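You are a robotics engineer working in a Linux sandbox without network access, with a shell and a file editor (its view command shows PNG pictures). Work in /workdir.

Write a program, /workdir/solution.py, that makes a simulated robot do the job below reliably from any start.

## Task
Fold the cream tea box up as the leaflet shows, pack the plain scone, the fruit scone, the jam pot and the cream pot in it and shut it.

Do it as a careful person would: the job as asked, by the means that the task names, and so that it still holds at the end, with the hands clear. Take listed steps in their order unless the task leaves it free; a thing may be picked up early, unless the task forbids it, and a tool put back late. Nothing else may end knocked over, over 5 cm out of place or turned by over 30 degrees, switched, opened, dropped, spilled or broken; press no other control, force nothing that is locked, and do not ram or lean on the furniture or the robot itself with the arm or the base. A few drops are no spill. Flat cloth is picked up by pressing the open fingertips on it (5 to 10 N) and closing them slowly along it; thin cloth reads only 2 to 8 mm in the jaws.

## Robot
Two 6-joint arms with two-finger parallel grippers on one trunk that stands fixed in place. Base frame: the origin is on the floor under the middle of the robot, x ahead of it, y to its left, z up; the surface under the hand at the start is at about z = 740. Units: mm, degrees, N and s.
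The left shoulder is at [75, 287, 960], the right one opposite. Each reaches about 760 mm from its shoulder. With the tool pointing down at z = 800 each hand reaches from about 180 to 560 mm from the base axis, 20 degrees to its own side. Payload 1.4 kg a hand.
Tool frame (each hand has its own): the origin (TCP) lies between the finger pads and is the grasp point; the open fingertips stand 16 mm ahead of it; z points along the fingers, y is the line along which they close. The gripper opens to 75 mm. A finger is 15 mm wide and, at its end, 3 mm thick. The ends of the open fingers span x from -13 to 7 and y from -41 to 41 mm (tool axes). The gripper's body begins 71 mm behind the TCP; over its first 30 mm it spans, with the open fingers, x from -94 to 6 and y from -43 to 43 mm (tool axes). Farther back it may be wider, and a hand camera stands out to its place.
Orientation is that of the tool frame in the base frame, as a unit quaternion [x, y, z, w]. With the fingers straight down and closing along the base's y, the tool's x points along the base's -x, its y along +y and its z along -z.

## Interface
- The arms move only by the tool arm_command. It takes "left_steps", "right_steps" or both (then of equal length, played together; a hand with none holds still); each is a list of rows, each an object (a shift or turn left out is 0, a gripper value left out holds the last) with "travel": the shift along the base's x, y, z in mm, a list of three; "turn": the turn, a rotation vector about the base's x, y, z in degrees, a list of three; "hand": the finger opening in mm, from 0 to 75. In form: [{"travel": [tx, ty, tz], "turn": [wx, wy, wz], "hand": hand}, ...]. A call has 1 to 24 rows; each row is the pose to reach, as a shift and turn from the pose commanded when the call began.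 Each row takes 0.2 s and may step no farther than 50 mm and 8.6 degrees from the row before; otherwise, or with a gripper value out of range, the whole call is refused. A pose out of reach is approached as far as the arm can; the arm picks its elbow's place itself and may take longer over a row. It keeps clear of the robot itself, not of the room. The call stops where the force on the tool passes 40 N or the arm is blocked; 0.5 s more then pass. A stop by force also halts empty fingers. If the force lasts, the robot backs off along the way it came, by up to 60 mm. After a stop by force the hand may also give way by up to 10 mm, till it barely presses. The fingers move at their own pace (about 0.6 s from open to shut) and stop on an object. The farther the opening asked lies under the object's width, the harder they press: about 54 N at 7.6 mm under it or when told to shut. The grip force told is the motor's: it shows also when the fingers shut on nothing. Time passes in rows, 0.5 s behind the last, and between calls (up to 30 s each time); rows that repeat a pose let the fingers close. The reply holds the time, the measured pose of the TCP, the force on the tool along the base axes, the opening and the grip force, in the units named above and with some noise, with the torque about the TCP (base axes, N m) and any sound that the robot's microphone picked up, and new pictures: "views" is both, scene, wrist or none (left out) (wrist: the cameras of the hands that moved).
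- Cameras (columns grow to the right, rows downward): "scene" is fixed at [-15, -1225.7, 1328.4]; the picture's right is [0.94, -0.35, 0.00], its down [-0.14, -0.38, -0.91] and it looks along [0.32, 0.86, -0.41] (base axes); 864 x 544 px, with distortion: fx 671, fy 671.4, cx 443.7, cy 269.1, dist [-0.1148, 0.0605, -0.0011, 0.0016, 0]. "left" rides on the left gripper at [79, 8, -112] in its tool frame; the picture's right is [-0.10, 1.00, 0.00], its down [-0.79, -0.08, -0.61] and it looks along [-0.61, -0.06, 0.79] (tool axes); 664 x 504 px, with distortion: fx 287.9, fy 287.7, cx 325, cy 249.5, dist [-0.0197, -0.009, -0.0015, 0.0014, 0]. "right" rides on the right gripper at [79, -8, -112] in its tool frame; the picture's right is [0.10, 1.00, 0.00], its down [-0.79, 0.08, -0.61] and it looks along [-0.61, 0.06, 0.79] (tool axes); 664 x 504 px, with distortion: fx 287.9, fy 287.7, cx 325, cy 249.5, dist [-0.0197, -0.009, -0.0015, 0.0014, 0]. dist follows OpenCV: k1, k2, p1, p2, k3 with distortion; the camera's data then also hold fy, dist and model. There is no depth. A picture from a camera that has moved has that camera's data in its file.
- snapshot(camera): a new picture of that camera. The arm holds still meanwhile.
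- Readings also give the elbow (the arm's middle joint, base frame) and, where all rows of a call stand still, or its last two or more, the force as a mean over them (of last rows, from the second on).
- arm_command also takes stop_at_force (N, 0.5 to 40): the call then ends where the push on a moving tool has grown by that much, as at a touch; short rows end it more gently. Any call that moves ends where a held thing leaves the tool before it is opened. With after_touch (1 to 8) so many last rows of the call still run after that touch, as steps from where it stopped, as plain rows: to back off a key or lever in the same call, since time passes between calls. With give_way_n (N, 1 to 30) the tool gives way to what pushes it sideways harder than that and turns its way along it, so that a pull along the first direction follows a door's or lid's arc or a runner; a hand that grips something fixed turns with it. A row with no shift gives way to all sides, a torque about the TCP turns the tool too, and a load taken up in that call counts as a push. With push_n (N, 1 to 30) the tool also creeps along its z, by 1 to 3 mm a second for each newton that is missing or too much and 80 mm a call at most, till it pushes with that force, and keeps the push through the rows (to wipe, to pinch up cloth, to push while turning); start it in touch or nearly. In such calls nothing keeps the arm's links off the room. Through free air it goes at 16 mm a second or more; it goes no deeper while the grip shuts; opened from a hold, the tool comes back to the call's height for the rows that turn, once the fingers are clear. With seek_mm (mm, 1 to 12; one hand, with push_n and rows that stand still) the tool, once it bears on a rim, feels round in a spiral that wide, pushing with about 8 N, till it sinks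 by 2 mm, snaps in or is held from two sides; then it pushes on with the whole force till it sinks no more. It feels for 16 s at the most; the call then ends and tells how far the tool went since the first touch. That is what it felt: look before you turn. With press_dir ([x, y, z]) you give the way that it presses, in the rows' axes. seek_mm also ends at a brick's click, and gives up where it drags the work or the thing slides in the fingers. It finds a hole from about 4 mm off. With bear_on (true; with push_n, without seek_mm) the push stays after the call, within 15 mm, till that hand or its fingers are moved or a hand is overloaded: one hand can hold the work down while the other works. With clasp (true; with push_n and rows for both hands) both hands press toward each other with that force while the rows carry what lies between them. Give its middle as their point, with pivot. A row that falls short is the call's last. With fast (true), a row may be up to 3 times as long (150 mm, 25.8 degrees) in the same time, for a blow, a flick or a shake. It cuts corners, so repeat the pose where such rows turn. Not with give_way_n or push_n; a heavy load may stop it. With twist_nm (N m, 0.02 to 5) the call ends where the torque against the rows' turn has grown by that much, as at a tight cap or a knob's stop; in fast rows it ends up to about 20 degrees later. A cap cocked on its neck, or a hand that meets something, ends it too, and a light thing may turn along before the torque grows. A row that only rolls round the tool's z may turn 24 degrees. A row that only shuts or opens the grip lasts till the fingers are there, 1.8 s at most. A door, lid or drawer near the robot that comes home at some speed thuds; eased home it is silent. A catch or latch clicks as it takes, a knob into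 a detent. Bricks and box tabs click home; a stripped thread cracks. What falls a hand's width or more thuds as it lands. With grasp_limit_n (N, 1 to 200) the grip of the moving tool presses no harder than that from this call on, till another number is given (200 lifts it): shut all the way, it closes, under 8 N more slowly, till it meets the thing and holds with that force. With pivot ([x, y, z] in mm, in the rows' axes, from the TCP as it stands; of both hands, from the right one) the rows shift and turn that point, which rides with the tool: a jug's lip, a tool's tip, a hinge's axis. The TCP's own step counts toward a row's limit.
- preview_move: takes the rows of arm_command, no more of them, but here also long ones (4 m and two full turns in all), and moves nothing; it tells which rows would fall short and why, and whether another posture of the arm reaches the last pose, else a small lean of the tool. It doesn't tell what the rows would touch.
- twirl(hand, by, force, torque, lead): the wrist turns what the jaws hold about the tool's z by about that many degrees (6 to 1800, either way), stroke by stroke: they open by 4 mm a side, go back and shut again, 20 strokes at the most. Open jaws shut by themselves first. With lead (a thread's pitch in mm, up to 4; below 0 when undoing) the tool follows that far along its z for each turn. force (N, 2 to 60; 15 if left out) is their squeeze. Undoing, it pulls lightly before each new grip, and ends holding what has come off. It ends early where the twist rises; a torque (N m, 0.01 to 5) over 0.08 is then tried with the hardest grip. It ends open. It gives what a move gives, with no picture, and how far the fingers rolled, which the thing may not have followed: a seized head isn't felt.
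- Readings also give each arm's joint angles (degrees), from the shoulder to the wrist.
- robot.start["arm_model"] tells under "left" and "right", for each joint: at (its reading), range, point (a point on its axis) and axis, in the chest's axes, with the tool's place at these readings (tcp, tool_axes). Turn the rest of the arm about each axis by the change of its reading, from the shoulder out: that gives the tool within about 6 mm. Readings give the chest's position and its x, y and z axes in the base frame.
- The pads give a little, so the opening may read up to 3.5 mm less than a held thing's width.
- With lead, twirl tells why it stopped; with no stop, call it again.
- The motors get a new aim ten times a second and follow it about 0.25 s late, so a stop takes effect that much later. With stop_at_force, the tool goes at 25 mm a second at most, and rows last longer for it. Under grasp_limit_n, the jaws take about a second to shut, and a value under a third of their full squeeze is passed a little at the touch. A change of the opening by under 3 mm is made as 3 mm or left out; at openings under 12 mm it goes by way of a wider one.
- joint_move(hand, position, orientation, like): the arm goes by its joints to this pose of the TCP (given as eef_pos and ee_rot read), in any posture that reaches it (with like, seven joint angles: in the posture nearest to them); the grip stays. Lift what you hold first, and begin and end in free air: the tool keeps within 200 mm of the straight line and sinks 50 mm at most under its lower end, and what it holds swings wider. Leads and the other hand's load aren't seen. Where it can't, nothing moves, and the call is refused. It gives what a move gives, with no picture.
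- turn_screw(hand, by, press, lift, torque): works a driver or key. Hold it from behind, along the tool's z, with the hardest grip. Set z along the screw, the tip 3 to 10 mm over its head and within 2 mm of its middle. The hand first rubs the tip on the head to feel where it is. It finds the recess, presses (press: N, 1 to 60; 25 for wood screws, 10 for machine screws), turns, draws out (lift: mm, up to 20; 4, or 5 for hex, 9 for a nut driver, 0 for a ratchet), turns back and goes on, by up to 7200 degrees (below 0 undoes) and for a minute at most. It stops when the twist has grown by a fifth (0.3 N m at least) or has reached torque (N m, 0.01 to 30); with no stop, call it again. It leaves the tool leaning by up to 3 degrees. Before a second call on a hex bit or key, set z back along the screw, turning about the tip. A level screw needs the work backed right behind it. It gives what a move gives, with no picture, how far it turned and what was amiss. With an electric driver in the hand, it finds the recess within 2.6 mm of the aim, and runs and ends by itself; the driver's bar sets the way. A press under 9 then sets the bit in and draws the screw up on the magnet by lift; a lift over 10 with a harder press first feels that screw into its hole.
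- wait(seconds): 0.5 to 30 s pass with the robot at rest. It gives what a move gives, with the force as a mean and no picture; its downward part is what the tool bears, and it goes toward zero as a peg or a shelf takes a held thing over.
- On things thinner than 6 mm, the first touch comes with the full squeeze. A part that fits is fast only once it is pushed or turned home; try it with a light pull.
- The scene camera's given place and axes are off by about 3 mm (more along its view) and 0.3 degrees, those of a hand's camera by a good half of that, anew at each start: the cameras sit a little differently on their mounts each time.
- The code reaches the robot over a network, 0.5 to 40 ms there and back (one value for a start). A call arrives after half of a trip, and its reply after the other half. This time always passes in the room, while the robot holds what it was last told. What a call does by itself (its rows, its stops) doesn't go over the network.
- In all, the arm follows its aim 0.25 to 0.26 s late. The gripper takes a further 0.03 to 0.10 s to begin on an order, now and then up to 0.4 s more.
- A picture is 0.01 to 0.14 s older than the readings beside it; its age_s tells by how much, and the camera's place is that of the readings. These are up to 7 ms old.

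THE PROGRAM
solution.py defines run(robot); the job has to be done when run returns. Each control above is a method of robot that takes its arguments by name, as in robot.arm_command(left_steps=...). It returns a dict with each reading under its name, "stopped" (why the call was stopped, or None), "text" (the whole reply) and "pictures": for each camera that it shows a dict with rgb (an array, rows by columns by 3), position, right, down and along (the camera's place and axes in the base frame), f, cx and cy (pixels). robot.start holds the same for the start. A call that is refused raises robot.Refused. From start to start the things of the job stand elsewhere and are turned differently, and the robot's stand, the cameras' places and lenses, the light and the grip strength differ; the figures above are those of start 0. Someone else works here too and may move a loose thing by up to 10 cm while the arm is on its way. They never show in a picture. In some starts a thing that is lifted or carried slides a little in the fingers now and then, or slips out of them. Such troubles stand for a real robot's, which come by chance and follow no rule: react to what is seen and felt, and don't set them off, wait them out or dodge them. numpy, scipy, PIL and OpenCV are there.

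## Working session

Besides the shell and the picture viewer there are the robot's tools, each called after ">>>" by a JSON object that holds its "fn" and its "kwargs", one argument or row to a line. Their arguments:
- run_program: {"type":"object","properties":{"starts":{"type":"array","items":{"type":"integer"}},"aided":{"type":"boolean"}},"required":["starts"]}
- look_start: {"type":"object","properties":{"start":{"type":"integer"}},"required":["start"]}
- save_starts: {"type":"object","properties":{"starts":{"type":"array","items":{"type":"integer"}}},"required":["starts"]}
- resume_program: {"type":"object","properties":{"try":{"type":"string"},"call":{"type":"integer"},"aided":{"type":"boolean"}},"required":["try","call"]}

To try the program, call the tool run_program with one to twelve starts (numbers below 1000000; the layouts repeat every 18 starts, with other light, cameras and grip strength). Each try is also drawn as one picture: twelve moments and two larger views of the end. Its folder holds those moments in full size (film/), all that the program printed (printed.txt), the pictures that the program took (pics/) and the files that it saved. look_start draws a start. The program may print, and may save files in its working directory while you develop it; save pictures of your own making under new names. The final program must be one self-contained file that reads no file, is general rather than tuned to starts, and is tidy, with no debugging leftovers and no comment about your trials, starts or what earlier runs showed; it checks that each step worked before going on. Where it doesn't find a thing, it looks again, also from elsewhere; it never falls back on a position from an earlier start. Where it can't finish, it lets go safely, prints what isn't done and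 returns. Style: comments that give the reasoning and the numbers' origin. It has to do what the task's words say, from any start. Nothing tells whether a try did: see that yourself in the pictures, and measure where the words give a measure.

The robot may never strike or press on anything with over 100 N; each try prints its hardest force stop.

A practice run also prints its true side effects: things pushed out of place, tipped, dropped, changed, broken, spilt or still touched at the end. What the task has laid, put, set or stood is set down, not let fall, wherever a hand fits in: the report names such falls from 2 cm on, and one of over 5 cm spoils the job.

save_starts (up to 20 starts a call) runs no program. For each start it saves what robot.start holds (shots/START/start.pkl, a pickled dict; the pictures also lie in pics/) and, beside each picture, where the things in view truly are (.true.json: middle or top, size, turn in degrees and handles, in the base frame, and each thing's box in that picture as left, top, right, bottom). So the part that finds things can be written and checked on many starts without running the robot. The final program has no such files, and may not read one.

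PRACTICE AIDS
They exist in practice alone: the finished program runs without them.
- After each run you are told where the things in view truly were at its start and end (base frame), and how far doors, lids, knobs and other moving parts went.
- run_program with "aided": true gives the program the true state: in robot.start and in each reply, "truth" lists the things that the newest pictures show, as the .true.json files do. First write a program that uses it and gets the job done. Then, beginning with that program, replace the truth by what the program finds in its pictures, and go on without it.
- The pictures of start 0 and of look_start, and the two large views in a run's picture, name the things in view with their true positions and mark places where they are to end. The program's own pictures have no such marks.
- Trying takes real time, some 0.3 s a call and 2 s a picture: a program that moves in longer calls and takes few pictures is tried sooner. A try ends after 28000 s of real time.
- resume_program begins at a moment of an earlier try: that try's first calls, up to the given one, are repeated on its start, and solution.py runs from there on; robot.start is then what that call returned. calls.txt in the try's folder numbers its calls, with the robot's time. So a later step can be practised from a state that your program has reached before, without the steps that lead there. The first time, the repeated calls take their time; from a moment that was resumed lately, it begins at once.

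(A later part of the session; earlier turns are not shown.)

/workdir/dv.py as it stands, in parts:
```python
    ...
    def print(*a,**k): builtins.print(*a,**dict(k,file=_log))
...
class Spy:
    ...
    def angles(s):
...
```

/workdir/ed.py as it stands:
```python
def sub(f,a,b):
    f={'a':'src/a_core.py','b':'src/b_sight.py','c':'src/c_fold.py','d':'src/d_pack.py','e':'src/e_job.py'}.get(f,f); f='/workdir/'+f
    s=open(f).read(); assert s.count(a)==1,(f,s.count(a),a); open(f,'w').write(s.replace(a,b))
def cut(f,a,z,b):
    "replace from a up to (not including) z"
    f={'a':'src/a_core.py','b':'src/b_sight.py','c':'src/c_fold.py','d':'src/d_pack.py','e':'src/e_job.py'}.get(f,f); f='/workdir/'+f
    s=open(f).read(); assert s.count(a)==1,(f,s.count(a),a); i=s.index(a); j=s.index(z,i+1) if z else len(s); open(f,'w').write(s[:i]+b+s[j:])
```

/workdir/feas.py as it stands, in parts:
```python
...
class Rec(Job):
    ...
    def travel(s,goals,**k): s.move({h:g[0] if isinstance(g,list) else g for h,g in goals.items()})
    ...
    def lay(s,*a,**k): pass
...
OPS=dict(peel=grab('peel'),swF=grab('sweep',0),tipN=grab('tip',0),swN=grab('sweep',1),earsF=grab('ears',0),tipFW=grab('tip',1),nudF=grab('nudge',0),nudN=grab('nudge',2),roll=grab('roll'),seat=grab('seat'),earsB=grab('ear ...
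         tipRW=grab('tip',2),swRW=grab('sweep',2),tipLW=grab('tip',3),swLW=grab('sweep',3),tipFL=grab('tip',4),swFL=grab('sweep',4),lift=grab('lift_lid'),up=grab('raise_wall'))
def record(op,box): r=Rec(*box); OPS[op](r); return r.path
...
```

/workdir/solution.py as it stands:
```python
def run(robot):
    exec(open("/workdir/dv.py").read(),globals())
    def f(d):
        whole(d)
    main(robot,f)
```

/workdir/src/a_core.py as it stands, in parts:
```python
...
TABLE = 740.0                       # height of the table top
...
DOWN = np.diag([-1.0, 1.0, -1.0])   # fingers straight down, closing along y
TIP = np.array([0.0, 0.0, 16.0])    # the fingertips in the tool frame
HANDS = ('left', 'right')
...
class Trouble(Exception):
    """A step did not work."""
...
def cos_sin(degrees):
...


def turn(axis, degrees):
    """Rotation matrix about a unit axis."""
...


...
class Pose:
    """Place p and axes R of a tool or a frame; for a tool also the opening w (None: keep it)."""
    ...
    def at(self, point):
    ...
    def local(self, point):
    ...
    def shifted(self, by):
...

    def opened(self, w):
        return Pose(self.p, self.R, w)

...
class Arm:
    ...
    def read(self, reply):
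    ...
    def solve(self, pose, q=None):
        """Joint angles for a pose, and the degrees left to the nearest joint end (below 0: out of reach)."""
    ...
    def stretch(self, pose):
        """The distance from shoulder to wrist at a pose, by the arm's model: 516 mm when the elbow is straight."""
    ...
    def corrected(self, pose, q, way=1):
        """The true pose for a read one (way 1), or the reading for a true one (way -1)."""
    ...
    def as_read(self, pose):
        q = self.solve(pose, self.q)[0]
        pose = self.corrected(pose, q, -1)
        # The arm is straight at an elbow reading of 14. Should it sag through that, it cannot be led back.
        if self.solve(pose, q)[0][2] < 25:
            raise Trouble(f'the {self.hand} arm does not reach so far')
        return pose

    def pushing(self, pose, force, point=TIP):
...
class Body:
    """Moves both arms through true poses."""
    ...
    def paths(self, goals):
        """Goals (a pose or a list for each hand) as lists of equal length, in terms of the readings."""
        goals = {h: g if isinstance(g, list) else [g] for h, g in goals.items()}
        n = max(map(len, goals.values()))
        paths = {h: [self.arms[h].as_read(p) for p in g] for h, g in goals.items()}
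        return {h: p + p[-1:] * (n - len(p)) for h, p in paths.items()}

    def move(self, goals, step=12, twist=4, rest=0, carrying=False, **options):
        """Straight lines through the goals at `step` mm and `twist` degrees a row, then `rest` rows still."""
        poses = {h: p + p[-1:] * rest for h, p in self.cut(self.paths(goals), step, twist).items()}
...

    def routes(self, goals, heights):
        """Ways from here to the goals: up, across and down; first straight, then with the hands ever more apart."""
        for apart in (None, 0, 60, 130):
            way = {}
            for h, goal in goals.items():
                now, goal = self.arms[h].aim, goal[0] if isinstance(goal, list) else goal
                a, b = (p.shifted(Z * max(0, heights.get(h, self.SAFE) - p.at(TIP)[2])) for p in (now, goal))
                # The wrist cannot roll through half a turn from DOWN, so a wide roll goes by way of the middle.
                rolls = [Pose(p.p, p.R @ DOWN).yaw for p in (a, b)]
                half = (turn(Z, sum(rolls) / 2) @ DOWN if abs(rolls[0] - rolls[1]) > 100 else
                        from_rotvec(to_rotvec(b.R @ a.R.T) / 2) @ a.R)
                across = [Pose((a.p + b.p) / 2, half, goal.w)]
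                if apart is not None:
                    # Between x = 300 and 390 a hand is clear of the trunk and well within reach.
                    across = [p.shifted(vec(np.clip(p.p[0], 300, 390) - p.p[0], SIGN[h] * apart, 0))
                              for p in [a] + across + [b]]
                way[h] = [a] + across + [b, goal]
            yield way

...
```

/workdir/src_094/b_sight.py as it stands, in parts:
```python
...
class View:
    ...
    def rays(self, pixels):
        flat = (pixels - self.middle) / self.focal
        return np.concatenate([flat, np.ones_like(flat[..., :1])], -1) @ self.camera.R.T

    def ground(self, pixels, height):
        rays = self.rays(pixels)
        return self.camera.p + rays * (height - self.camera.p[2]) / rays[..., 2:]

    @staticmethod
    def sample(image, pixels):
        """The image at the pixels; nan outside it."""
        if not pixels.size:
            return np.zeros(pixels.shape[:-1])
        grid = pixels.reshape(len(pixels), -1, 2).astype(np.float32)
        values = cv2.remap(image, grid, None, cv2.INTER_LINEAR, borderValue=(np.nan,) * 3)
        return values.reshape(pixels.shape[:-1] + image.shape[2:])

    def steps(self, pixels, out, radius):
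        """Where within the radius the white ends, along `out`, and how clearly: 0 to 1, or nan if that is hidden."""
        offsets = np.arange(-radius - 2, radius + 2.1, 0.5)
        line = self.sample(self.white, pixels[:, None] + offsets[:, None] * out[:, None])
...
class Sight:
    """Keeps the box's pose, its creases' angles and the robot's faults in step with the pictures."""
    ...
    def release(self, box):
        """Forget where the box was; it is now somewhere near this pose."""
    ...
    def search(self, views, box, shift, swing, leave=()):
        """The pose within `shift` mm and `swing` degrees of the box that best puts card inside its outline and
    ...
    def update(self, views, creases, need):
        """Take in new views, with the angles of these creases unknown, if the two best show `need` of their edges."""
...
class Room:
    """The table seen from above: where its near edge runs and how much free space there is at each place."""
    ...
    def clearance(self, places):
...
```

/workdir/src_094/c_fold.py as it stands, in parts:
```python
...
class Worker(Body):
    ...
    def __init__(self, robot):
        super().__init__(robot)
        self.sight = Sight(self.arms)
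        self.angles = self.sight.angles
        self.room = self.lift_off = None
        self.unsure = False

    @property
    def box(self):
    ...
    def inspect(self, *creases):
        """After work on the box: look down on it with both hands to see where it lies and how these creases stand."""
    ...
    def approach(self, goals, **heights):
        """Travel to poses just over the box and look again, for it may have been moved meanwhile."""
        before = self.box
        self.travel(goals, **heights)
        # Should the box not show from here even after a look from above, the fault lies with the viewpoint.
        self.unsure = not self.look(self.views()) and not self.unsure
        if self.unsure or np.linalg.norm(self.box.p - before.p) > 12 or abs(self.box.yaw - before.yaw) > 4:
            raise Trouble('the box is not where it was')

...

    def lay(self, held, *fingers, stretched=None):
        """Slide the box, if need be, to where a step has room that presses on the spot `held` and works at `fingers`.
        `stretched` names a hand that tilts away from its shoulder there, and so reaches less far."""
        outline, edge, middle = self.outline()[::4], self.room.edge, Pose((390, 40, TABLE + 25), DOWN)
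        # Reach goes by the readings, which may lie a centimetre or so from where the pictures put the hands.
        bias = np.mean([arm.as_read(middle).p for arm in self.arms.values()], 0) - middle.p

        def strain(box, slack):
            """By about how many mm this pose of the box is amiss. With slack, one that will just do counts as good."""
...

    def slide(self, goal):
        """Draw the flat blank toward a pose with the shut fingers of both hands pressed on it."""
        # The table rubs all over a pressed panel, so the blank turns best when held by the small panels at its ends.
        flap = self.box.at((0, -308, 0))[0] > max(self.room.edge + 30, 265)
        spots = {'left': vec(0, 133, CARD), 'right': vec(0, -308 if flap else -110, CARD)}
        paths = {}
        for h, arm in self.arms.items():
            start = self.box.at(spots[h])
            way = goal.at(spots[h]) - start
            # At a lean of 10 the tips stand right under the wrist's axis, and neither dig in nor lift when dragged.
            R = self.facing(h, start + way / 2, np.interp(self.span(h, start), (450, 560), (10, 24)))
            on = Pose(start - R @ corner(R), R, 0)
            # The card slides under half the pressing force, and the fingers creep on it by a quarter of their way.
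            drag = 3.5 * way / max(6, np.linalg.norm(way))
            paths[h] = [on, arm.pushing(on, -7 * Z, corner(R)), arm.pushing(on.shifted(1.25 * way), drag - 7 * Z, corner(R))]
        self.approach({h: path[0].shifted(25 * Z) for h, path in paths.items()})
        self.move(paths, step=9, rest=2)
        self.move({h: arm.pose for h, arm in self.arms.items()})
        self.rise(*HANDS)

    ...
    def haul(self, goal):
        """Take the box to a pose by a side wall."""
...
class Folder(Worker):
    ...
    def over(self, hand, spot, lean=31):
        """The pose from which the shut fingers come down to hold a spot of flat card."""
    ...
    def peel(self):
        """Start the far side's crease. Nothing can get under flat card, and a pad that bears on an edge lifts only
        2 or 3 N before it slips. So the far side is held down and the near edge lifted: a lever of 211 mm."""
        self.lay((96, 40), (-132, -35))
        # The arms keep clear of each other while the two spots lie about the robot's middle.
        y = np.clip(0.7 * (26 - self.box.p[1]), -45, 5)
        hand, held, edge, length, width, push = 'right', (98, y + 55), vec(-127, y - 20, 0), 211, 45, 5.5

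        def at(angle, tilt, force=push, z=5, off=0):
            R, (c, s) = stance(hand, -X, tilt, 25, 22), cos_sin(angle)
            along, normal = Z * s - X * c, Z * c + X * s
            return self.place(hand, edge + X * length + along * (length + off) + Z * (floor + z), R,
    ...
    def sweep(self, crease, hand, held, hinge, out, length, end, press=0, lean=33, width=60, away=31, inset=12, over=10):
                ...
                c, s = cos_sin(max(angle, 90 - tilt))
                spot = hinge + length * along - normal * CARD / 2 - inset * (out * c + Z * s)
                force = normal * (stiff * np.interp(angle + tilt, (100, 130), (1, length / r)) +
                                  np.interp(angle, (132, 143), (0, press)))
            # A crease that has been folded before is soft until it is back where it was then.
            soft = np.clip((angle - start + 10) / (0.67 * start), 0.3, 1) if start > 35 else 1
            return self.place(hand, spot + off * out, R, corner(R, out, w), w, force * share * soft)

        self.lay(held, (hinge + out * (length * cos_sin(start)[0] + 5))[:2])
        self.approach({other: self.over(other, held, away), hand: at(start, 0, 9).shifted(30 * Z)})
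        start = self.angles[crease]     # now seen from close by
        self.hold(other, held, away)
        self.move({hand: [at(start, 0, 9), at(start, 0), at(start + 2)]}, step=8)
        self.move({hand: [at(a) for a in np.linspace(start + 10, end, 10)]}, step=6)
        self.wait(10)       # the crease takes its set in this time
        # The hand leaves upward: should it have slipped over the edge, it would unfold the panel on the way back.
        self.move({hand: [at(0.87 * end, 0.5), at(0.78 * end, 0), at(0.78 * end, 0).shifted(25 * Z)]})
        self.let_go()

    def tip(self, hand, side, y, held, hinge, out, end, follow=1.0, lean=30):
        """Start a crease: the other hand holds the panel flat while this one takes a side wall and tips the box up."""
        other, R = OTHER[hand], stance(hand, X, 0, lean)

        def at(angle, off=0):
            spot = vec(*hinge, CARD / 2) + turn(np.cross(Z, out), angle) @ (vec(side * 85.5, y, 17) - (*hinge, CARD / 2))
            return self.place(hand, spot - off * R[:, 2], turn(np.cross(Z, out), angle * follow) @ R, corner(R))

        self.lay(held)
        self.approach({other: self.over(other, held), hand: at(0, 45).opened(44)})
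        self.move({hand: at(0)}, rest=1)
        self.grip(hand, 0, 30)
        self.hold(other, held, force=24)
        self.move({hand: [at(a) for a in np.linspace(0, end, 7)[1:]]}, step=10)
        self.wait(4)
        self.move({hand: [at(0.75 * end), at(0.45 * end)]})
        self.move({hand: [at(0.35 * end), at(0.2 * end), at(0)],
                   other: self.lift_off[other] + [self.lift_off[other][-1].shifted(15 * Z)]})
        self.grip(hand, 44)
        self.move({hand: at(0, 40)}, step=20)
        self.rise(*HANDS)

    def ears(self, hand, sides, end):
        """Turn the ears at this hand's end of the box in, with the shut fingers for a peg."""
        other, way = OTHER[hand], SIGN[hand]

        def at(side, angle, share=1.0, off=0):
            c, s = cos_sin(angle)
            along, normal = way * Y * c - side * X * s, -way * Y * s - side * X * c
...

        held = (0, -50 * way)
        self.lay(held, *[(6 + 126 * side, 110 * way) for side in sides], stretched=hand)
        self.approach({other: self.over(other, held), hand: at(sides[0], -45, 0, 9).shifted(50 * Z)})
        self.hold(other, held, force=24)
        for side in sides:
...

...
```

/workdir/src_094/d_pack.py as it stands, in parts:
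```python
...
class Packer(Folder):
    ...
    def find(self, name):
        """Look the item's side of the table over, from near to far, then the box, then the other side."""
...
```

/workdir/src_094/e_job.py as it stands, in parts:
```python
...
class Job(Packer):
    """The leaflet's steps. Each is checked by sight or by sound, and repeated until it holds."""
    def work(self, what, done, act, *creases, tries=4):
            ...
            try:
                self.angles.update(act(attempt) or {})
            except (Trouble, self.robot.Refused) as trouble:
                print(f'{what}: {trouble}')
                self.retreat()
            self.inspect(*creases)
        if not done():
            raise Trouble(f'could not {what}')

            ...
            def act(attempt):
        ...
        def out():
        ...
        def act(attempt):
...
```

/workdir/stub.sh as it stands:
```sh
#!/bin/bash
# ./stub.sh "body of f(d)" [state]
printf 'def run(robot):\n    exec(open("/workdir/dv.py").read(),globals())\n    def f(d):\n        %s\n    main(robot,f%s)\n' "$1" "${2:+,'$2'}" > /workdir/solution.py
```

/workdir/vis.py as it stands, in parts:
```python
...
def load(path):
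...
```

```bash
cd /workdir && python3 - <<'E'
exec(open('/workdir/ed.py').read())
sub('a','''        q = self.solve(pose, self.q)[0]
        pose = self.corrected(pose, q, -1)
        # The arm is straight at an elbow reading of 14. Should it sag through that, it cannot be led back.
        if self.solve(pose, q)[0][2] < 25:
            raise Trouble(f'the {self.hand} arm does not reach so far')
        return pose
''','''        return self.corrected(pose, self.solve(pose, self.q)[0], -1)
''')
sub('a','''        paths = {h: [self.arms[h].as_read(p) for p in g] for h, g in goals.items()}
''','''        paths = {h: [self.arms[h].as_read(p) for p in g] for h, g in goals.items()}
        # Should a nearly straight arm sag through, it could not be led back.
        if any(self.arms[h].stretch(pose) > 513 for h in paths for pose in paths[h]):
            raise Trouble('an arm does not reach so far')
''')
sub('a','''    def routes(self, goals, heights):''','''    @staticmethod
    def raised(pose, height=SAFE):
        return pose.shifted(Z * max(0, height - pose.at(TIP)[2]))

    def routes(self, goals, heights):''')
sub('a','''(p.shifted(Z * max(0, heights.get(h, self.SAFE) - p.at(TIP)[2])) for p in (now, goal))''','''(self.raised(p, heights.get(h, self.SAFE)) for p in (now, goal))''')
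sub('a','''    def opened(self, w):''','''    def seen_from(self, frame):
        return Pose(frame.local(self.p), frame.R.T @ self.R, self.w)

    def placed_in(self, frame):
        return Pose(frame.at(self.p), frame.R @ self.R, self.w)

    def opened(self, w):''')
cut('c','    def lay(self, held','    def slide(self','''    def lay(self, held, *fingers, reach=()):
        """Slide the box, if need be, to where a step has room that presses on the spot `held` and works at `fingers`.
        `reach` lists hands with poses that move along with the box and must come within reach."""
        outline, edge, middle = self.outline()[::4], self.room.edge, Pose((390, 40, TABLE + 25), DOWN)
        # Reach goes by the readings, which may lie a centimetre or so from where the pictures put the hands.
        bias = np.mean([arm.as_read(middle).p for arm in self.arms.values()], 0) - middle.p
        reach = [(self.arms[h], self.arms[h].as_read(self.raised(pose)).seen_from(self.box)) for h, pose in reach]

        def strain(box, slack):
            """By about how many mm this pose of the box is amiss. With slack, one that will just do counts as good."""
            spots = box.at([(*spot, 0) for spot in (held, *fingers)])
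            (x, y, _), xs = box.p + bias, spots[:, 0] + bias[0]
            gap = self.room.clearance(box.at(outline))
            lacks = [(2, 15 - gap), (20, -gap), (1, 20 - self.room.clearance(spots)),
                     # The holding finger needs 20 mm of table beyond it for a lever.
                     (1, edge + 23 - spots[0, 0]),
                     # With its tips nearer than 247 a hand meets the trunk, and beyond 530 the arm is at full stretch.
                     (2, 254 - xs.min()), (2, xs.max() - 523),
                     (2, max((arm.stretch(pose.placed_in(box)) for arm, pose in reach), default=0) - 495)]
            # The arms have most freedom with the box square to them, 386 ahead and 42 to the left.
            return (sum(weight * max(0, lack - slack) for weight, lack in lacks) + max(0, abs(box.yaw) - 0.7 * slack) +
                    0.3 * max(0, abs(x - 386) - 4 * slack) + 0.3 * max(0, abs(y - 42) - 5 * slack))

        goal = min((Pose((x, y, TABLE), turn(Z, yaw))
                    for x in range(344, 446, 3) for y in range(-70, 130, 6) for yaw in (0, -4)),
                   key=lambda box: strain(box, 0))
        # Once the arms have found no way, a pose that should just do is no longer good enough.
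        slack, self.cramped = 2 if self.cramped else 7, False
        for _ in range(5):
            if strain(self.box, slack) < strain(goal, slack) + 3:
                return
            if self.angles['far side'] > 70:
                self.haul(goal)
            else:
                self.slide(goal)
            self.sight.release(goal)
            self.inspect()

''')
sub('c','''        self.lay(held, (hinge + out * (length * cos_sin(start)[0] + 5))[:2])
        self.approach({other: self.over(other, held, away), hand: at(start, 0, 9).shifted(30 * Z)})
''','''        def first():
            return {other: self.over(other, held, away), hand: at(start, 0, 9).shifted(30 * Z)}

        self.lay(held, (hinge + out * (length * cos_sin(start)[0] + 5))[:2], reach=first().items())
        self.approach(first())
''')
sub('c','''        self.lay(held)
        self.approach({other: self.over(other, held), hand: at(0, 45).opened(44)})
''','''        self.lay(held, reach=[(hand, at(0)), (other, self.over(other, held))])
        self.approach({other: self.over(other, held), hand: at(0, 45).opened(44)})
''')
sub('c','''        self.lay(held, *[(6 + 126 * side, 110 * way) for side in sides], stretched=hand)
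''','''        self.lay(held, *[(6 + 126 * side, 110 * way) for side in sides],
                 reach=[(hand, at(side, angle)) for side in sides for angle in (-45, 0)])
''')
sub('c','''        self.unsure = False
''','''        self.unsure = self.cramped = False
''')
sub('c','''        before = self.box
        self.travel(goals, **heights)
''','''        before, self.cramped = self.box, True
        self.travel(goals, **heights)
        self.cramped = False
''')
E
cat > /tmp/t2.py <<'E'
exec(open('/workdir/feas.py').read().split("if __name__")[0])
arms=Rec(0,0,0).arms
for op,b in (('earsF',(400,40,0)),('earsB',(370,100,0)),('swF',(392,-35,0)),('tipFW',(400,100,0)),('tipLW',(392,-35,0)),('tipFL',(392,-35,0))):
    path=record(op,b)
    for h in HANDS: print(op,h,*[f'{arms[h].stretch(g[h]):.0f}/{arms[h].stretch(Body.raised(g[h])):.0f}' for g in path if g[h].p[2]<899][:40])
E
python3 /tmp/t2.py | cut -c1-330
```

```text
earsF left 205/208 205/208 205/208 205/208 202/208 189/208 179/198 165/183 166/182 180/195 217/231 259/272 289/301 307/318 322/332 320/330 323/333 298/310 276/289 286/289 479/482 473/482 474/483 483/491 479/486 465/472 429/438 390/400 365/374 353/362 343/352 350/358 343/352 358/368 373/383 380/383 380/383 380/383 383/383
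earsF right 377/384 373/384 370/383 367/381 373/384 373/384 373/384 373/384 373/384 373/384 373/384 373/384 373/384 373/384 373/384 373/384 373/384 373/384 373/384 373/384 373/384 373/384 373/384 373/384 373/384 373/384 373/384 373/384 373/384 373/384 373/384 373/384 373/384 373/384 373/384 373/384 373/384 375/384 384/384
earsB left 299/309 295/309 291/307 289/306 295/309 295/309 295/309 295/309 295/309 295/309 295/309 295/309 295/309 295/309 295/309 295/309 295/309 295/309 295/309 295/309 295/309 295/309 295/309 295/309 295/309 295/309 295/309 295/309 295/309 295/309 295/309 295/309 295/309 295/309 295/309 295/309 295/309 296/309 309/309
earsB right 492/494 492/494 492/494 492/494 491/494 486/494 481/489 484/492 479/486 465/473 434/442 403/412 386/394 381/388 378/385 389/395 378/385 382/391 388/397 395/397 265/269 255/269 238/252 221/234 217/229 227/237 256/267 292/303 321/331 341/350 358/367 359/368 358/367 331/341 305/317 314/317 314/317 314/317 317/317
swF left 493/498 493/498 493/498 493/498 490/498 481/489 481/487 479/486 475/481 469/474 462/467 453/458 445/449 437/442 430/436 424/430 416/424 427/434 435/440 440/440 440/440 440/440 441/441
swF right 336/344 332/344 327/342 324/340 332/344 332/344 332/344 332/344 332/344 332/344 332/344 332/344 332/344 332/344 332/344 332/344 332/344 332/344 332/344 332/344 332/344 333/344 344/344
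tipFW left 329/337 329/337 324/337 321/336 319/335 324/337 324/337 324/337 324/337 324/337 324/337 324/337 324/337 324/337 326/337 329/337 329/337 337/337
tipFW right 317/320 327/336 327/336 327/336 327/336 350/357 374/379 401/403 429/429 458/458 487/487 443/443 393/396 377/382 354/361 327/336 318/322 322/322
tipLW left 306/309 316/325 316/325 316/325 316/325 336/342 360/361 387/387 416/416 446/446 478/478 431/431 378/378 363/364 341/346 316/325 307/311 311/311
tipLW right 412/419 412/419 409/419 406/418 404/416 409/419 409/419 409/419 409/419 409/419 409/419 409/419 409/419 409/419 410/419 412/419 412/419 419/419
tipFL left 346/348 355/364 355/364 355/364 355/364 370/374 389/389 412/412 439/439 405/405 391/391 373/376 355/364 347/350 350/350
tipFL right 347/355 347/355 343/355 340/354 338/353 343/355 343/355 343/355 343/355 343/355 343/355 343/355 343/355 343/355 344/355 347/355 347/355 355/355
```

```bash
cd /workdir && python3 - <<'E'
exec(open('/workdir/ed.py').read())
sub('c','''        before, self.cramped = self.box, True
        self.travel(goals, **heights)
        self.cramped = False
''','''        before = self.box
        self.travel(goals, **heights)
''')
sub('c','''        self.unsure = self.cramped = False
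''','''        self.unsure = self.troubled = False
''')
sub('c','''        # Once the arms have found no way, a pose that should just do is no longer good enough.
        slack, self.cramped = 2 if self.cramped else 7, False
''','''        # After trouble, a pose that should just do is no longer good enough.
        slack = 2 if self.troubled else 7
''')
sub('c','reach=[(hand, at(0)), (other','reach=[(hand, at(end)), (other')
sub('c','for angle in (-45, 0)])','for angle in (-45, -10)])')
sub('e','''                self.angles.update(act(attempt) or {})
            except (Trouble, self.robot.Refused) as trouble:
                print(f'{what}: {trouble}')
''','''                self.angles.update(act(attempt) or {})
                self.troubled = False
            except (Trouble, self.robot.Refused) as trouble:
                print(f'{what}: {trouble}')
                self.troubled = True
''')
E
cat > /workdir/lays.py <<'E'
# where lay() would put the box for each op, on the maps of a run: python3 lays.py 094_start156 ...
exec(open('/workdir/feas.py').read().split("if __name__")[0])
class L(Rec):
    lay=Job.lay; span=Job.span
    def haul(s,g): s.moved=g
    slide=haul
    def inspect(s,*a): pass
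for r in sys.argv[1:]:
    ck=pickle.load(open(sorted(glob.glob(f'/workdir/runs/{r}/ck_*.pkl'))[2],'rb')); box=Pose(*ck['box']); out=[]
    for op in OPS:
        j=L(*box.p[:2],box.yaw); j.room=Room.__new__(Room); j.room.__dict__.update(ck['room']); j.moved=None
        for h,a in j.arms.items(): a.fault=ck['faults'][Sight.SLOTS[h]]
        j.lay=lambda *a,**k:(setattr(j,'inspect',lambda *a:None),Job.lay(j,*a,**k))
        OPS[op](j); box=j.box
        worst=max(j.arms[h].stretch(j.arms[h].as_read(g[h])) for g in j.path for h in HANDS)
        if j.moved or worst>498: out.append(f'{op}{f"({box.p[0]:.0f},{box.p[1]:.0f})" if j.moved else ""}{f"!{worst:.0f}" if worst>498 else ""}')
    print(r[-3:],Pose(*ck['box']).p[:2].round(),'edge',ck['room']['edge'],*out,flush=True)
E
time python3 lays.py $(cd runs; ls -d 094*)
```

```text
153 [394. 103.] edge 252 earsB(386,104) lift(386,92)
156 [406. -31.] edge 222 swF(392,-22) earsB(389,44)
159 [383.  59.] edge 204
161 [387.  99.] edge 207 earsB(386,98) lift(386,80)
162 [393.  29.] edge 252
163 [395.  62.] edge 258
166 [404.  52.] edge 312 tipN(434,44) swN(392,44) tipRW(428,44) swLW(392,44)
169 [369.  76.] edge 0 peel(377,74) swF(359,74) swN(380,80) earsF(365,80) earsB(371,74) swRW(368,80)
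170 [387.  22.] edge 303 tipN(425,26) swN(386,26) tipRW(419,26) swLW(386,26)
172 [396.  50.] edge 252 earsF(383,50)
175 [395.  44.] edge 255
176 [378. 123.] edge 192 tipFW!501 swRW(377,122) lift(377,104)
real	1m27.629s
user	1m25.796s
sys	0m0.103s
```

```bash
cd /workdir && python3 lg.py 092_start168 0 260 | cut -c1-2500; echo; python3 lg.py 094_start172 0 110 | cut -c1-1200; echo; for r in runs/09[024]*; do echo -n "$(basename $r | cut -c10-) "; awk '/PEEL/{p=1} /SWEEP/{exit} p&&/floor/{printf "fl%s ",$2} p&&/held/{match($0,/LS=[0-9]+/); printf "%s ", RLENGTH>0?substr($0,RSTART+3,RLENGTH-3):"-"} p&&/inspect/{match($0,/ LS=[0-9]+\/[0-9]+/); if(RLENGTH>0) printf "=>%s; ",substr($0,RSTART+4,RLENGTH-4)}' $r/log.txt; echo; done
```

```text
12 survey box[381.4 105 ] -23.3 edge 243 [0.5 2.8 0.1] [0.4 1.3 -2.7] | 12 PEEL | 12 SLIDE [380 44] | 23 i [86 85] (377,41) -4.7 | floor -6.6 | held | held | 51 i [87 90] (376,42) -4.6 LW=3/0 | 51 PEEL | floor -6.2 | held | held | 79 i [87 90] (377,42) -4.6 | 79 PEEL | floor -5.6 | held | held | 108 i [87 89] (376,41) -4.5 | 108 PEEL | floor -5.9 | held | held | 137 i [87 89] (377,41) -4.4 | 137 PEEL | floor -1.9 | held | held LS=45 BW=14 | 164 i [90 88] box[376.7 42 ] -4.6 LS=15/17 LBE=4/0 LW=6/1 | 164 SWEEP far side left 43 146 4 | 168 a [84 88] (376,41) -4.8 LBE=1/0 LW=2/1? | held LS=146 LFE=-28 LBE=-28 | 180 i [88 90] (375,41) -4.2 LS=87/86 LFE=-13/-12 LBE=-12/-12 | 180 TIP left 1 45 46 | held RS=45 BW=15 | 199 i [93 86] (375,40) -4.5 RS=19/17 | 199 SWEEP near side right 43 150 4 | 203 a [89 83] (375,40) -4.6 RS=16/17 | held RS=146 RFE=-28 RBE=-28 | 215 i [95 89] (376,40) -4.3 RS=87/87 RFE=-14/-13 RBE=-13/-13 | 215 EARS left [-1, 1] 142 | held RS=81 RFE=138 | held RS=81 LS=77 RFE=81 LFE=144 | 235 i [93 88] (376,38) -4.2 RS=81/81 LS=79/77?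 RFE=82/81 LFE=86/85 | 235 TIP right -1 -62 33 | held RS=88 FW=32 | 254 i [92 87] box[375.8 42 ] -4.1 RS=87/87 FW=11/12 | 254 NUDGE 1 0

12 survey (443,38) -20.6 edge 252 [-0.3 0 1.3] [0.2 1 0.8] | 12 PEEL | 12 SLIDE [386 50] | 24 i [88 86] (395,50) -2.2 | floor 7.4 | held | held | 50 i [88 88] (396,50) -2.0 LW=3/0 | 50 PEEL | floor 3.1 | held | held LS=46 BW=15 | 76 i [88 87] (394,50) -2.5 LS=16/17 LBE=3/0 | 76 SWEEP far side left 43 146 4 | held LS=146 LFE=-28 LBE=-28 | 92 i [87 88] (394,51) -2.2 LS=87/87 LFE=-13/-13 LBE=-12/-13 | 92 TIP left 1 45 46 | held RS=46 BW=15

144 
145 
147 
148 
149 
150 
151 
153 
154 
157 
158 
160 
146 
147 
148 
149 
152 
153 
155 
156 
159 
161 
164 
168 
153 
156 
159 
161 
162 
163 
166 
169 
170 
172 
175 
176 awk: cmd. line:1: /PEEL/{p=1} /SWEEP/{exit} p&&/floor/{printf "fl%s ",$2} p&&/held/{match($0,/LS=[0-9]+/); printf "%s ", RLENGTH>0?substr($0,RSTART+3,RLENGTH-3):"-"} p&&/inspect/{match($0,/ LS=[0-9]+\/[0-9]+/); if(RLENGTH>0) printf "=>%s; ",substr($0,RSTART+4,RLENGTH-4)}
awk: cmd. line:1:                                                                                                                 ^ syntax error
awk: cmd. line:1: /PEEL/{p=1} /SWEEP/{exit} p&&/floor/{printf "fl%s ",$2} p&&/held/{match($0,/LS=[0-9]+/); printf "%s ", RLENGTH>0?substr($0,RSTART+3,RLENGTH-3):"-"} p&&/inspect/{match($0,/ LS=[0-9]+\/[0-9]+/); if(RLENGTH>0) printf "=>%s; ",substr($0,RSTART+4,RLENGTH-4)}
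awk: cmd. line:1:                                                                                                                 ^ syntax error
awk: cmd. line:1: /PEEL/{p=1} /SWEEP/{exit} p&&/floor/{printf "fl%s ",$2} p&&/held/{match($0,/LS=[0-9]+/); printf "%s ", RLENGTH>0?substr($0,RSTART+3,RLENGTH-3):"-"} p&&/inspect/{match($0,/ LS=[0-9]+\/[0-9]+/); if(RLENGTH>0) printf "=>%s; ",substr($0,RSTART+4,RLENGTH-4)}
awk: cmd. line:1:                                                                                                                 ^ syntax error
awk: cmd. line:1: /PEEL/{p=1} /SWEEP/{exit} p&&/floor/{printf "fl%s ",$2} p&&/held/{match($0,/LS=[0-9]+/); printf "%s ", RLENGTH>0?substr($0,RSTART+3,RLENGTH-3):"-"} p&&/inspect/{match($0,/ LS=[0-9]+\/[0-9]+/); if(RLENGTH>0) printf "=>%s; ",substr($0,RSTART+4,RLENGTH-4)}
awk: cmd. line:1:                                                                                                                 ^ syntax error
awk: cmd. line:1: /PEEL/{p=1} /SWEEP/{exit} p&&/floor/{printf "fl%s ",$2} p&&/held/{match($0,/LS=[0-9]+/); printf "%s ", RLENGTH>0?substr($0,RSTART+3,RLENGTH-3):"-"} p&&/inspect/{match($0,/ LS=[0-9]+\/[0-9]+/); if(RLENGTH>0) printf "=>%s; ",substr($0,RSTART+4,RLENGTH-4)}
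awk: cmd. line:1:                                                                                                                 ^ syntax error
awk: cmd. line:1: /PEEL/{p=1} /SWEEP/{exit} p&&/floor/{printf "fl%s ",$2} p&&/held/{match($0,/LS=[0-9]+/); printf "%s ", RLENGTH>0?substr($0,RSTART+3,RLENGTH-3):"-"} p&&/inspect/{match($0,/ LS=[0-9]+\/[0-9]+/); if(RLENGTH>0) printf "=>%s; ",substr($0,RSTART+4,RLENGTH-4)}
awk: cmd. line:1:                                                                                                                 ^ syntax error
awk: cmd. line:1: /PEEL/{p=1} /SWEEP/{exit} p&&/floor/{printf "fl%s ",$2} p&&/held/{match($0,/LS=[0-9]+/); printf "%s ", RLENGTH>0?substr($0,RSTART+3,RLENGTH-3):"-"} p&&/inspect/{match($0,/ LS=[0-9]+\/[0-9]+/); if(RLENGTH>0) printf "=>%s; ",substr($0,RSTART+4,RLENGTH-4)}
awk: cmd. line:1:                                                                                                                 ^ syntax error
awk: cmd. line:1: /PEEL/{p=1} /SWEEP/{exit} p&&/floor/{printf "fl%s ",$2} p&&/held/{match($0,/LS=[0-9]+/); printf "%s ", RLENGTH>0?substr($0,RSTART+3,RLENGTH-3):"-"} p&&/inspect/{match($0,/ LS=[0-9]+\/[0-9]+/); if(RLENGTH>0) printf "=>%s; ",substr($0,RSTART+4,RLENGTH-4)}
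awk: cmd. line:1:                                                                                                                 ^ syntax error
awk: cmd. line:1: /PEEL/{p=1} /SWEEP/{exit} p&&/floor/{printf "fl%s ",$2} p&&/held/{match($0,/LS=[0-9]+/); printf "%s ", RLENGTH>0?substr($0,RSTART+3,RLENGTH-3):"-"} p&&/inspect/{match($0,/ LS=[0-9]+\/[0-9]+/); if(RLENGTH>0) printf "=>%s; ",substr($0,RSTART+4,RLENGTH-4)}
awk: cmd. line:1:                                                                                                                 ^ syntax error
awk: cmd. line:1: /PEEL/{p=1} /SWEEP/{exit} p&&/floor/{printf "fl%s ",$2} p&&/held/{match($0,/LS=[0-9]+/); printf "%s ", RLENGTH>0?substr($0,RSTART+3,RLENGTH-3):"-"} p&&/inspect/{match($0,/ LS=[0-9]+\/[0-9]+/); if(RLENGTH>0) printf "=>%s; ",substr($0,RSTART+4,RLENGTH-4)}
awk: cmd. line:1:                                                                                                                 ^ syntax error
awk: cmd. line:1: /PEEL/{p=1} /SWEEP/{exit} p&&/floor/{printf "fl%s ",$2} p&&/held/{match($0,/LS=[0-9]+/); printf "%s ", RLENGTH>0?substr($0,RSTART+3,RLENGTH-3):"-"} p&&/inspect/{match($0,/ LS=[0-9]+\/[0-9]+/); if(RLENGTH>0) printf "=>%s; ",substr($0,RSTART+4,RLENGTH-4)}
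awk: cmd. line:1:                                                                                                                 ^ syntax error
awk: cmd. line:1: /PEEL/{p=1} /SWEEP/{exit} p&&/floor/{printf "fl%s ",$2} p&&/held/{match($0,/LS=[0-9]+/); printf "%s ", RLENGTH>0?substr($0,RSTART+3,RLENGTH-3):"-"} p&&/inspect/{match($0,/ LS=[0-9]+\/[0-9]+/); if(RLENGTH>0) printf "=>%s; ",substr($0,RSTART+4,RLENGTH-4)}
awk: cmd. line:1:                                                                                                                 ^ syntax error
awk: cmd. line:1: /PEEL/{p=1} /SWEEP/{exit} p&&/floor/{printf "fl%s ",$2} p&&/held/{match($0,/LS=[0-9]+/); printf "%s ", RLENGTH>0?substr($0,RSTART+3,RLENGTH-3):"-"} p&&/inspect/{match($0,/ LS=[0-9]+\/[0-9]+/); if(RLENGTH>0) printf "=>%s; ",substr($0,RSTART+4,RLENGTH-4)}
awk: cmd. line:1:                                                                                                                 ^ syntax error
awk: cmd. line:1: /PEEL/{p=1} /SWEEP/{exit} p&&/floor/{printf "fl%s ",$2} p&&/held/{match($0,/LS=[0-9]+/); printf "%s ", RLENGTH>0?substr($0,RSTART+3,RLENGTH-3):"-"} p&&/inspect/{match($0,/ LS=[0-9]+\/[0-9]+/); if(RLENGTH>0) printf "=>%s; ",substr($0,RSTART+4,RLENGTH-4)}
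awk: cmd. line:1:                                                                                                                 ^ syntax error
awk: cmd. line:1: /PEEL/{p=1} /SWEEP/{exit} p&&/floor/{printf "fl%s ",$2} p&&/held/{match($0,/LS=[0-9]+/); printf "%s ", RLENGTH>0?substr($0,RSTART+3,RLENGTH-3):"-"} p&&/inspect/{match($0,/ LS=[0-9]+\/[0-9]+/); if(RLENGTH>0) printf "=>%s; ",substr($0,RSTART+4,RLENGTH-4)}
awk: cmd. line:1:                                                                                                                 ^ syntax error
awk: cmd. line:1: /PEEL/{p=1} /SWEEP/{exit} p&&/floor/{printf "fl%s ",$2} p&&/held/{match($0,/LS=[0-9]+/); printf "%s ", RLENGTH>0?substr($0,RSTART+3,RLENGTH-3):"-"} p&&/inspect/{match($0,/ LS=[0-9]+\/[0-9]+/); if(RLENGTH>0) printf "=>%s; ",substr($0,RSTART+4,RLENGTH-4)}
awk: cmd. line:1:                                                                                                                 ^ syntax error
awk: cmd. line:1: /PEEL/{p=1} /SWEEP/{exit} p&&/floor/{printf "fl%s ",$2} p&&/held/{match($0,/LS=[0-9]+/); printf "%s ", RLENGTH>0?substr($0,RSTART+3,RLENGTH-3):"-"} p&&/inspect/{match($0,/ LS=[0-9]+\/[0-9]+/); if(RLENGTH>0) printf "=>%s; ",substr($0,RSTART+4,RLENGTH-4)}
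awk: cmd. line:1:                                                                                                                 ^ syntax error
awk: cmd. line:1: /PEEL/{p=1} /SWEEP/{exit} p&&/floor/{printf "fl%s ",$2} p&&/held/{match($0,/LS=[0-9]+/); printf "%s ", RLENGTH>0?substr($0,RSTART+3,RLENGTH-3):"-"} p&&/inspect/{match($0,/ LS=[0-9]+\/[0-9]+/); if(RLENGTH>0) printf "=>%s; ",substr($0,RSTART+4,RLENGTH-4)}
awk: cmd. line:1:                                                                                                                 ^ syntax error
awk: cmd. line:1: /PEEL/{p=1} /SWEEP/{exit} p&&/floor/{printf "fl%s ",$2} p&&/held/{match($0,/LS=[0-9]+/); printf "%s ", RLENGTH>0?substr($0,RSTART+3,RLENGTH-3):"-"} p&&/inspect/{match($0,/ LS=[0-9]+\/[0-9]+/); if(RLENGTH>0) printf "=>%s; ",substr($0,RSTART+4,RLENGTH-4)}
awk: cmd. line:1:                                                                                                                 ^ syntax error
awk: cmd. line:1: /PEEL/{p=1} /SWEEP/{exit} p&&/floor/{printf "fl%s ",$2} p&&/held/{match($0,/LS=[0-9]+/); printf "%s ", RLENGTH>0?substr($0,RSTART+3,RLENGTH-3):"-"} p&&/inspect/{match($0,/ LS=[0-9]+\/[0-9]+/); if(RLENGTH>0) printf "=>%s; ",substr($0,RSTART+4,RLENGTH-4)}
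awk: cmd. line:1:                                                                                                                 ^ syntax error
awk: cmd. line:1: /PEEL/{p=1} /SWEEP/{exit} p&&/floor/{printf "fl%s ",$2} p&&/held/{match($0,/LS=[0-9]+/); printf "%s ", RLENGTH>0?substr($0,RSTART+3,RLENGTH-3):"-"} p&&/inspect/{match($0,/ LS=[0-9]+\/[0-9]+/); if(RLENGTH>0) printf "=>%s; ",substr($0,RSTART+4,RLENGTH-4)}
awk: cmd. line:1:                                                                                                                 ^ syntax error
awk: cmd. line:1: /PEEL/{p=1} /SWEEP/{exit} p&&/floor/{printf "fl%s ",$2} p&&/held/{match($0,/LS=[0-9]+/); printf "%s ", RLENGTH>0?substr($0,RSTART+3,RLENGTH-3):"-"} p&&/inspect/{match($0,/ LS=[0-9]+\/[0-9]+/); if(RLENGTH>0) printf "=>%s; ",substr($0,RSTART+4,RLENGTH-4)}
awk: cmd. line:1:                                                                                                                 ^ syntax error
awk: cmd. line:1: /PEEL/{p=1} /SWEEP/{exit} p&&/floor/{printf "fl%s ",$2} p&&/held/{match($0,/LS=[0-9]+/); printf "%s ", RLENGTH>0?substr($0,RSTART+3,RLENGTH-3):"-"} p&&/inspect/{match($0,/ LS=[0-9]+\/[0-9]+/); if(RLENGTH>0) printf "=>%s; ",substr($0,RSTART+4,RLENGTH-4)}
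awk: cmd. line:1:                                                                                                                 ^ syntax error
awk: cmd. line:1: /PEEL/{p=1} /SWEEP/{exit} p&&/floor/{printf "fl%s ",$2} p&&/held/{match($0,/LS=[0-9]+/); printf "%s ", RLENGTH>0?substr($0,RSTART+3,RLENGTH-3):"-"} p&&/inspect/{match($0,/ LS=[0-9]+\/[0-9]+/); if(RLENGTH>0) printf "=>%s; ",substr($0,RSTART+4,RLENGTH-4)}
awk: cmd. line:1:                                                                                                                 ^ syntax error
awk: cmd. line:1: /PEEL/{p=1} /SWEEP/{exit} p&&/floor/{printf "fl%s ",$2} p&&/held/{match($0,/LS=[0-9]+/); printf "%s ", RLENGTH>0?substr($0,RSTART+3,RLENGTH-3):"-"} p&&/inspect/{match($0,/ LS=[0-9]+\/[0-9]+/); if(RLENGTH>0) printf "=>%s; ",substr($0,RSTART+4,RLENGTH-4)}
awk: cmd. line:1:                                                                                                                 ^ syntax error
awk: cmd. line:1: /PEEL/{p=1} /SWEEP/{exit} p&&/floor/{printf "fl%s ",$2} p&&/held/{match($0,/LS=[0-9]+/); printf "%s ", RLENGTH>0?substr($0,RSTART+3,RLENGTH-3):"-"} p&&/inspect/{match($0,/ LS=[0-9]+\/[0-9]+/); if(RLENGTH>0) printf "=>%s; ",substr($0,RSTART+4,RLENGTH-4)}
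awk: cmd. line:1:                                                                                                                 ^ syntax error
awk: cmd. line:1: /PEEL/{p=1} /SWEEP/{exit} p&&/floor/{printf "fl%s ",$2} p&&/held/{match($0,/LS=[0-9]+/); printf "%s ", RLENGTH>0?substr($0,RSTART+3,RLENGTH-3):"-"} p&&/inspect/{match($0,/ LS=[0-9]+\/[0-9]+/); if(RLENGTH>0) printf "=>%s; ",substr($0,RSTART+4,RLENGTH-4)}
awk: cmd. line:1:                                                                                                                 ^ syntax error
awk: cmd. line:1: /PEEL/{p=1} /SWEEP/{exit} p&&/floor/{printf "fl%s ",$2} p&&/held/{match($0,/LS=[0-9]+/); printf "%s ", RLENGTH>0?substr($0,RSTART+3,RLENGTH-3):"-"} p&&/inspect/{match($0,/ LS=[0-9]+\/[0-9]+/); if(RLENGTH>0) printf "=>%s; ",substr($0,RSTART+4,RLENGTH-4)}
awk: cmd. line:1:                                                                                                                 ^ syntax error
awk: cmd. line:1: /PEEL/{p=1} /SWEEP/{exit} p&&/floor/{printf "fl%s ",$2} p&&/held/{match($0,/LS=[0-9]+/); printf "%s ", RLENGTH>0?substr($0,RSTART+3,RLENGTH-3):"-"} p&&/inspect/{match($0,/ LS=[0-9]+\/[0-9]+/); if(RLENGTH>0) printf "=>%s; ",substr($0,RSTART+4,RLENGTH-4)}
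awk: cmd. line:1:                                                                                                                 ^ syntax error
awk: cmd. line:1: /PEEL/{p=1} /SWEEP/{exit} p&&/floor/{printf "fl%s ",$2} p&&/held/{match($0,/LS=[0-9]+/); printf "%s ", RLENGTH>0?substr($0,RSTART+3,RLENGTH-3):"-"} p&&/inspect/{match($0,/ LS=[0-9]+\/[0-9]+/); if(RLENGTH>0) printf "=>%s; ",substr($0,RSTART+4,RLENGTH-4)}
awk: cmd. line:1:                                                                                                                 ^ syntax error
awk: cmd. line:1: /PEEL/{p=1} /SWEEP/{exit} p&&/floor/{printf "fl%s ",$2} p&&/held/{match($0,/LS=[0-9]+/); printf "%s ", RLENGTH>0?substr($0,RSTART+3,RLENGTH-3):"-"} p&&/inspect/{match($0,/ LS=[0-9]+\/[0-9]+/); if(RLENGTH>0) printf "=>%s; ",substr($0,RSTART+4,RLENGTH-4)}
awk: cmd. line:1:                                                                                                                 ^ syntax error
awk: cmd. line:1: /PEEL/{p=1} /SWEEP/{exit} p&&/floor/{printf "fl%s ",$2} p&&/held/{match($0,/LS=[0-9]+/); printf "%s ", RLENGTH>0?substr($0,RSTART+3,RLENGTH-3):"-"} p&&/inspect/{match($0,/ LS=[0-9]+\/[0-9]+/); if(RLENGTH>0) printf "=>%s; ",substr($0,RSTART+4,RLENGTH-4)}
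awk: cmd. line:1:                                                                                                                 ^ syntax error
awk: cmd. line:1: /PEEL/{p=1} /SWEEP/{exit} p&&/floor/{printf "fl%s ",$2} p&&/held/{match($0,/LS=[0-9]+/); printf "%s ", RLENGTH>0?substr($0,RSTART+3,RLENGTH-3):"-"} p&&/inspect/{match($0,/ LS=[0-9]+\/[0-9]+/); if(RLENGTH>0) printf "=>%s; ",substr($0,RSTART+4,RLENGTH-4)}
awk: cmd. line:1:                                                                                                                 ^ syntax error
awk: cmd. line:1: /PEEL/{p=1} /SWEEP/{exit} p&&/floor/{printf "fl%s ",$2} p&&/held/{match($0,/LS=[0-9]+/); printf "%s ", RLENGTH>0?substr($0,RSTART+3,RLENGTH-3):"-"} p&&/inspect/{match($0,/ LS=[0-9]+\/[0-9]+/); if(RLENGTH>0) printf "=>%s; ",substr($0,RSTART+4,RLENGTH-4)}
awk: cmd. line:1:                                                                                                                 ^ syntax error
awk: cmd. line:1: /PEEL/{p=1} /SWEEP/{exit} p&&/floor/{printf "fl%s ",$2} p&&/held/{match($0,/LS=[0-9]+/); printf "%s ", RLENGTH>0?substr($0,RSTART+3,RLENGTH-3):"-"} p&&/inspect/{match($0,/ LS=[0-9]+\/[0-9]+/); if(RLENGTH>0) printf "=>%s; ",substr($0,RSTART+4,RLENGTH-4)}
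awk: cmd. line:1:                                                                                                                 ^ syntax error
awk: cmd. line:1: /PEEL/{p=1} /SWEEP/{exit} p&&/floor/{printf "fl%s ",$2} p&&/held/{match($0,/LS=[0-9]+/); printf "%s ", RLENGTH>0?substr($0,RSTART+3,RLENGTH-3):"-"} p&&/inspect/{match($0,/ LS=[0-9]+\/[0-9]+/); if(RLENGTH>0) printf "=>%s; ",substr($0,RSTART+4,RLENGTH-4)}
awk: cmd. line:1:                                                                                                                 ^ syntax error
```

```bash
cd /workdir && python3 - <<'E'
import glob,re
for r in sorted(glob.glob('runs/09[024]_*')):
    t=open(r+'/log.txt').read(); t=t[:t.find('SWEEP')]; ed=re.search(r'edge (\d+)',t)
    out=[]
    for part in t.split('PEEL')[1:]:
        f=re.search(r'floor (\S+)',part); h=re.findall(r'held(.*?)F (\[.*?\]) (\[.*?\])',part); b=re.findall(r'box\[ *([\d.]+) ',part)
        if f: out.append(f"x{b[-1][:3]} fl{f[1]} "+'/'.join((re.search(r'LS=(\d+)',x[0]) or [0,'-'])[1] for x in h))
    print(r[5:8],r[-3:],'e',ed and ed[1],' | '.join(out))
E
```

```text
090 144 e 255 x393 fl-1.4 27/47
090 145 e 258 x395 fl-1.5 27/46
090 147 e 192 x380 fl-0.4 -/46
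090 148 e 312 x403 fl-4.9 27/45
090 149 e 249 x376 fl-3.3 26/45
090 150 e 243 x377 fl0.5 27/46
090 151 e 0 x376 fl-0.9 27/46
090 153 e 252 x413 fl-3.8 26/46
090 154 e 252 x398 fl2.0 -/46
090 157 e 258 x395 fl0.1 -/46
090 158 e 192 x377 fl-1.1 26/46
090 160 e 297 x383 fl-5.6 26/45
092 146 e 291 x381 fl-5.6 27/45
092 147 e 192 x382 fl-0.5 -/- | x385 fl-2.6 27/46
092 148 e 312 x400 fl-3.9 27/45
092 149 e 249 x376 fl-4.0 26/44
092 152 e 303 x387 fl0.1 -/- | x388 fl-3.5 26/44
092 153 e 252 x389 fl-1.7 27/46
092 155 e 300 x386 fl-6.4 26/45
092 156 e 222 x406 fl2.2 -/46
092 159 e 204 x384 fl-1.1 27/46
092 161 e 207 x383 fl0.6 27/46
092 164 e 291 x382 fl-4.8 27/46
092 168 e 243 x376 fl-6.6 -/- | x377 fl-6.2 -/- | x376 fl-5.6 -/- | x377 fl-5.9 -/- | x376 fl-1.9 -/45
094 153 e 252 x394 fl-1.0 27/46
094 156 e 222 x406 fl0.6 -/45
094 159 e 204 x382 fl-0.6 27/46
094 161 e 207 x386 fl-0.2 27/47
094 162 e 252 x392 fl-1.1 27/47
094 163 e 258 x395 fl-1.1 27/46
094 166 e 312 x404 fl-3.8 27/46
094 169 e 0 x368 fl-1.7 26/45
094 170 e 303 x387 fl-1.8 26/45
094 172 e 252 x396 fl7.4 -/- | x394 fl3.1 -/46
094 175 e 255 x394 fl-0.2 27/46
094 176 e 192 x377 fl-0.6 26/46
```

```bash
cd /workdir && python3 - <<'E'
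exec(open('/workdir/ed.py').read())
sub('c','def lay(self, held, *fingers, reach=()):','def lay(self, held, *fingers, reach=(), scraping=False):')
sub('c','''        `reach` lists hands with poses that move along with the box and must come within reach."""''','''        `reach` lists hands with poses that move along with the box and must come within reach; `scraping` says
        that the first finger slides on the table."""''')
sub('c','''                     # With its tips nearer than 247''','''                     # A finger that comes down just off the table's edge would catch on that instead of the card.
                     (1, 16 - abs(spots[1, 0] + 2 - edge) if scraping else 0),
                     # With its tips nearer than 247''')
sub('c','self.lay((96, 40), (-132, -35))','self.lay((96, 40), (-132, -35), scraping=True)')
E
python3 lays.py 092_start168 092_start149 090_start144 094_start163; ./stub.sh "whole(d)"
```

```text
168 [377.  43.] edge 243 peel(389,44)
149 [376.  15.] edge 249
144 [393.  27.] edge 255
163 [395.  62.] edge 258 peel(404,62) earsF(386,44)
```

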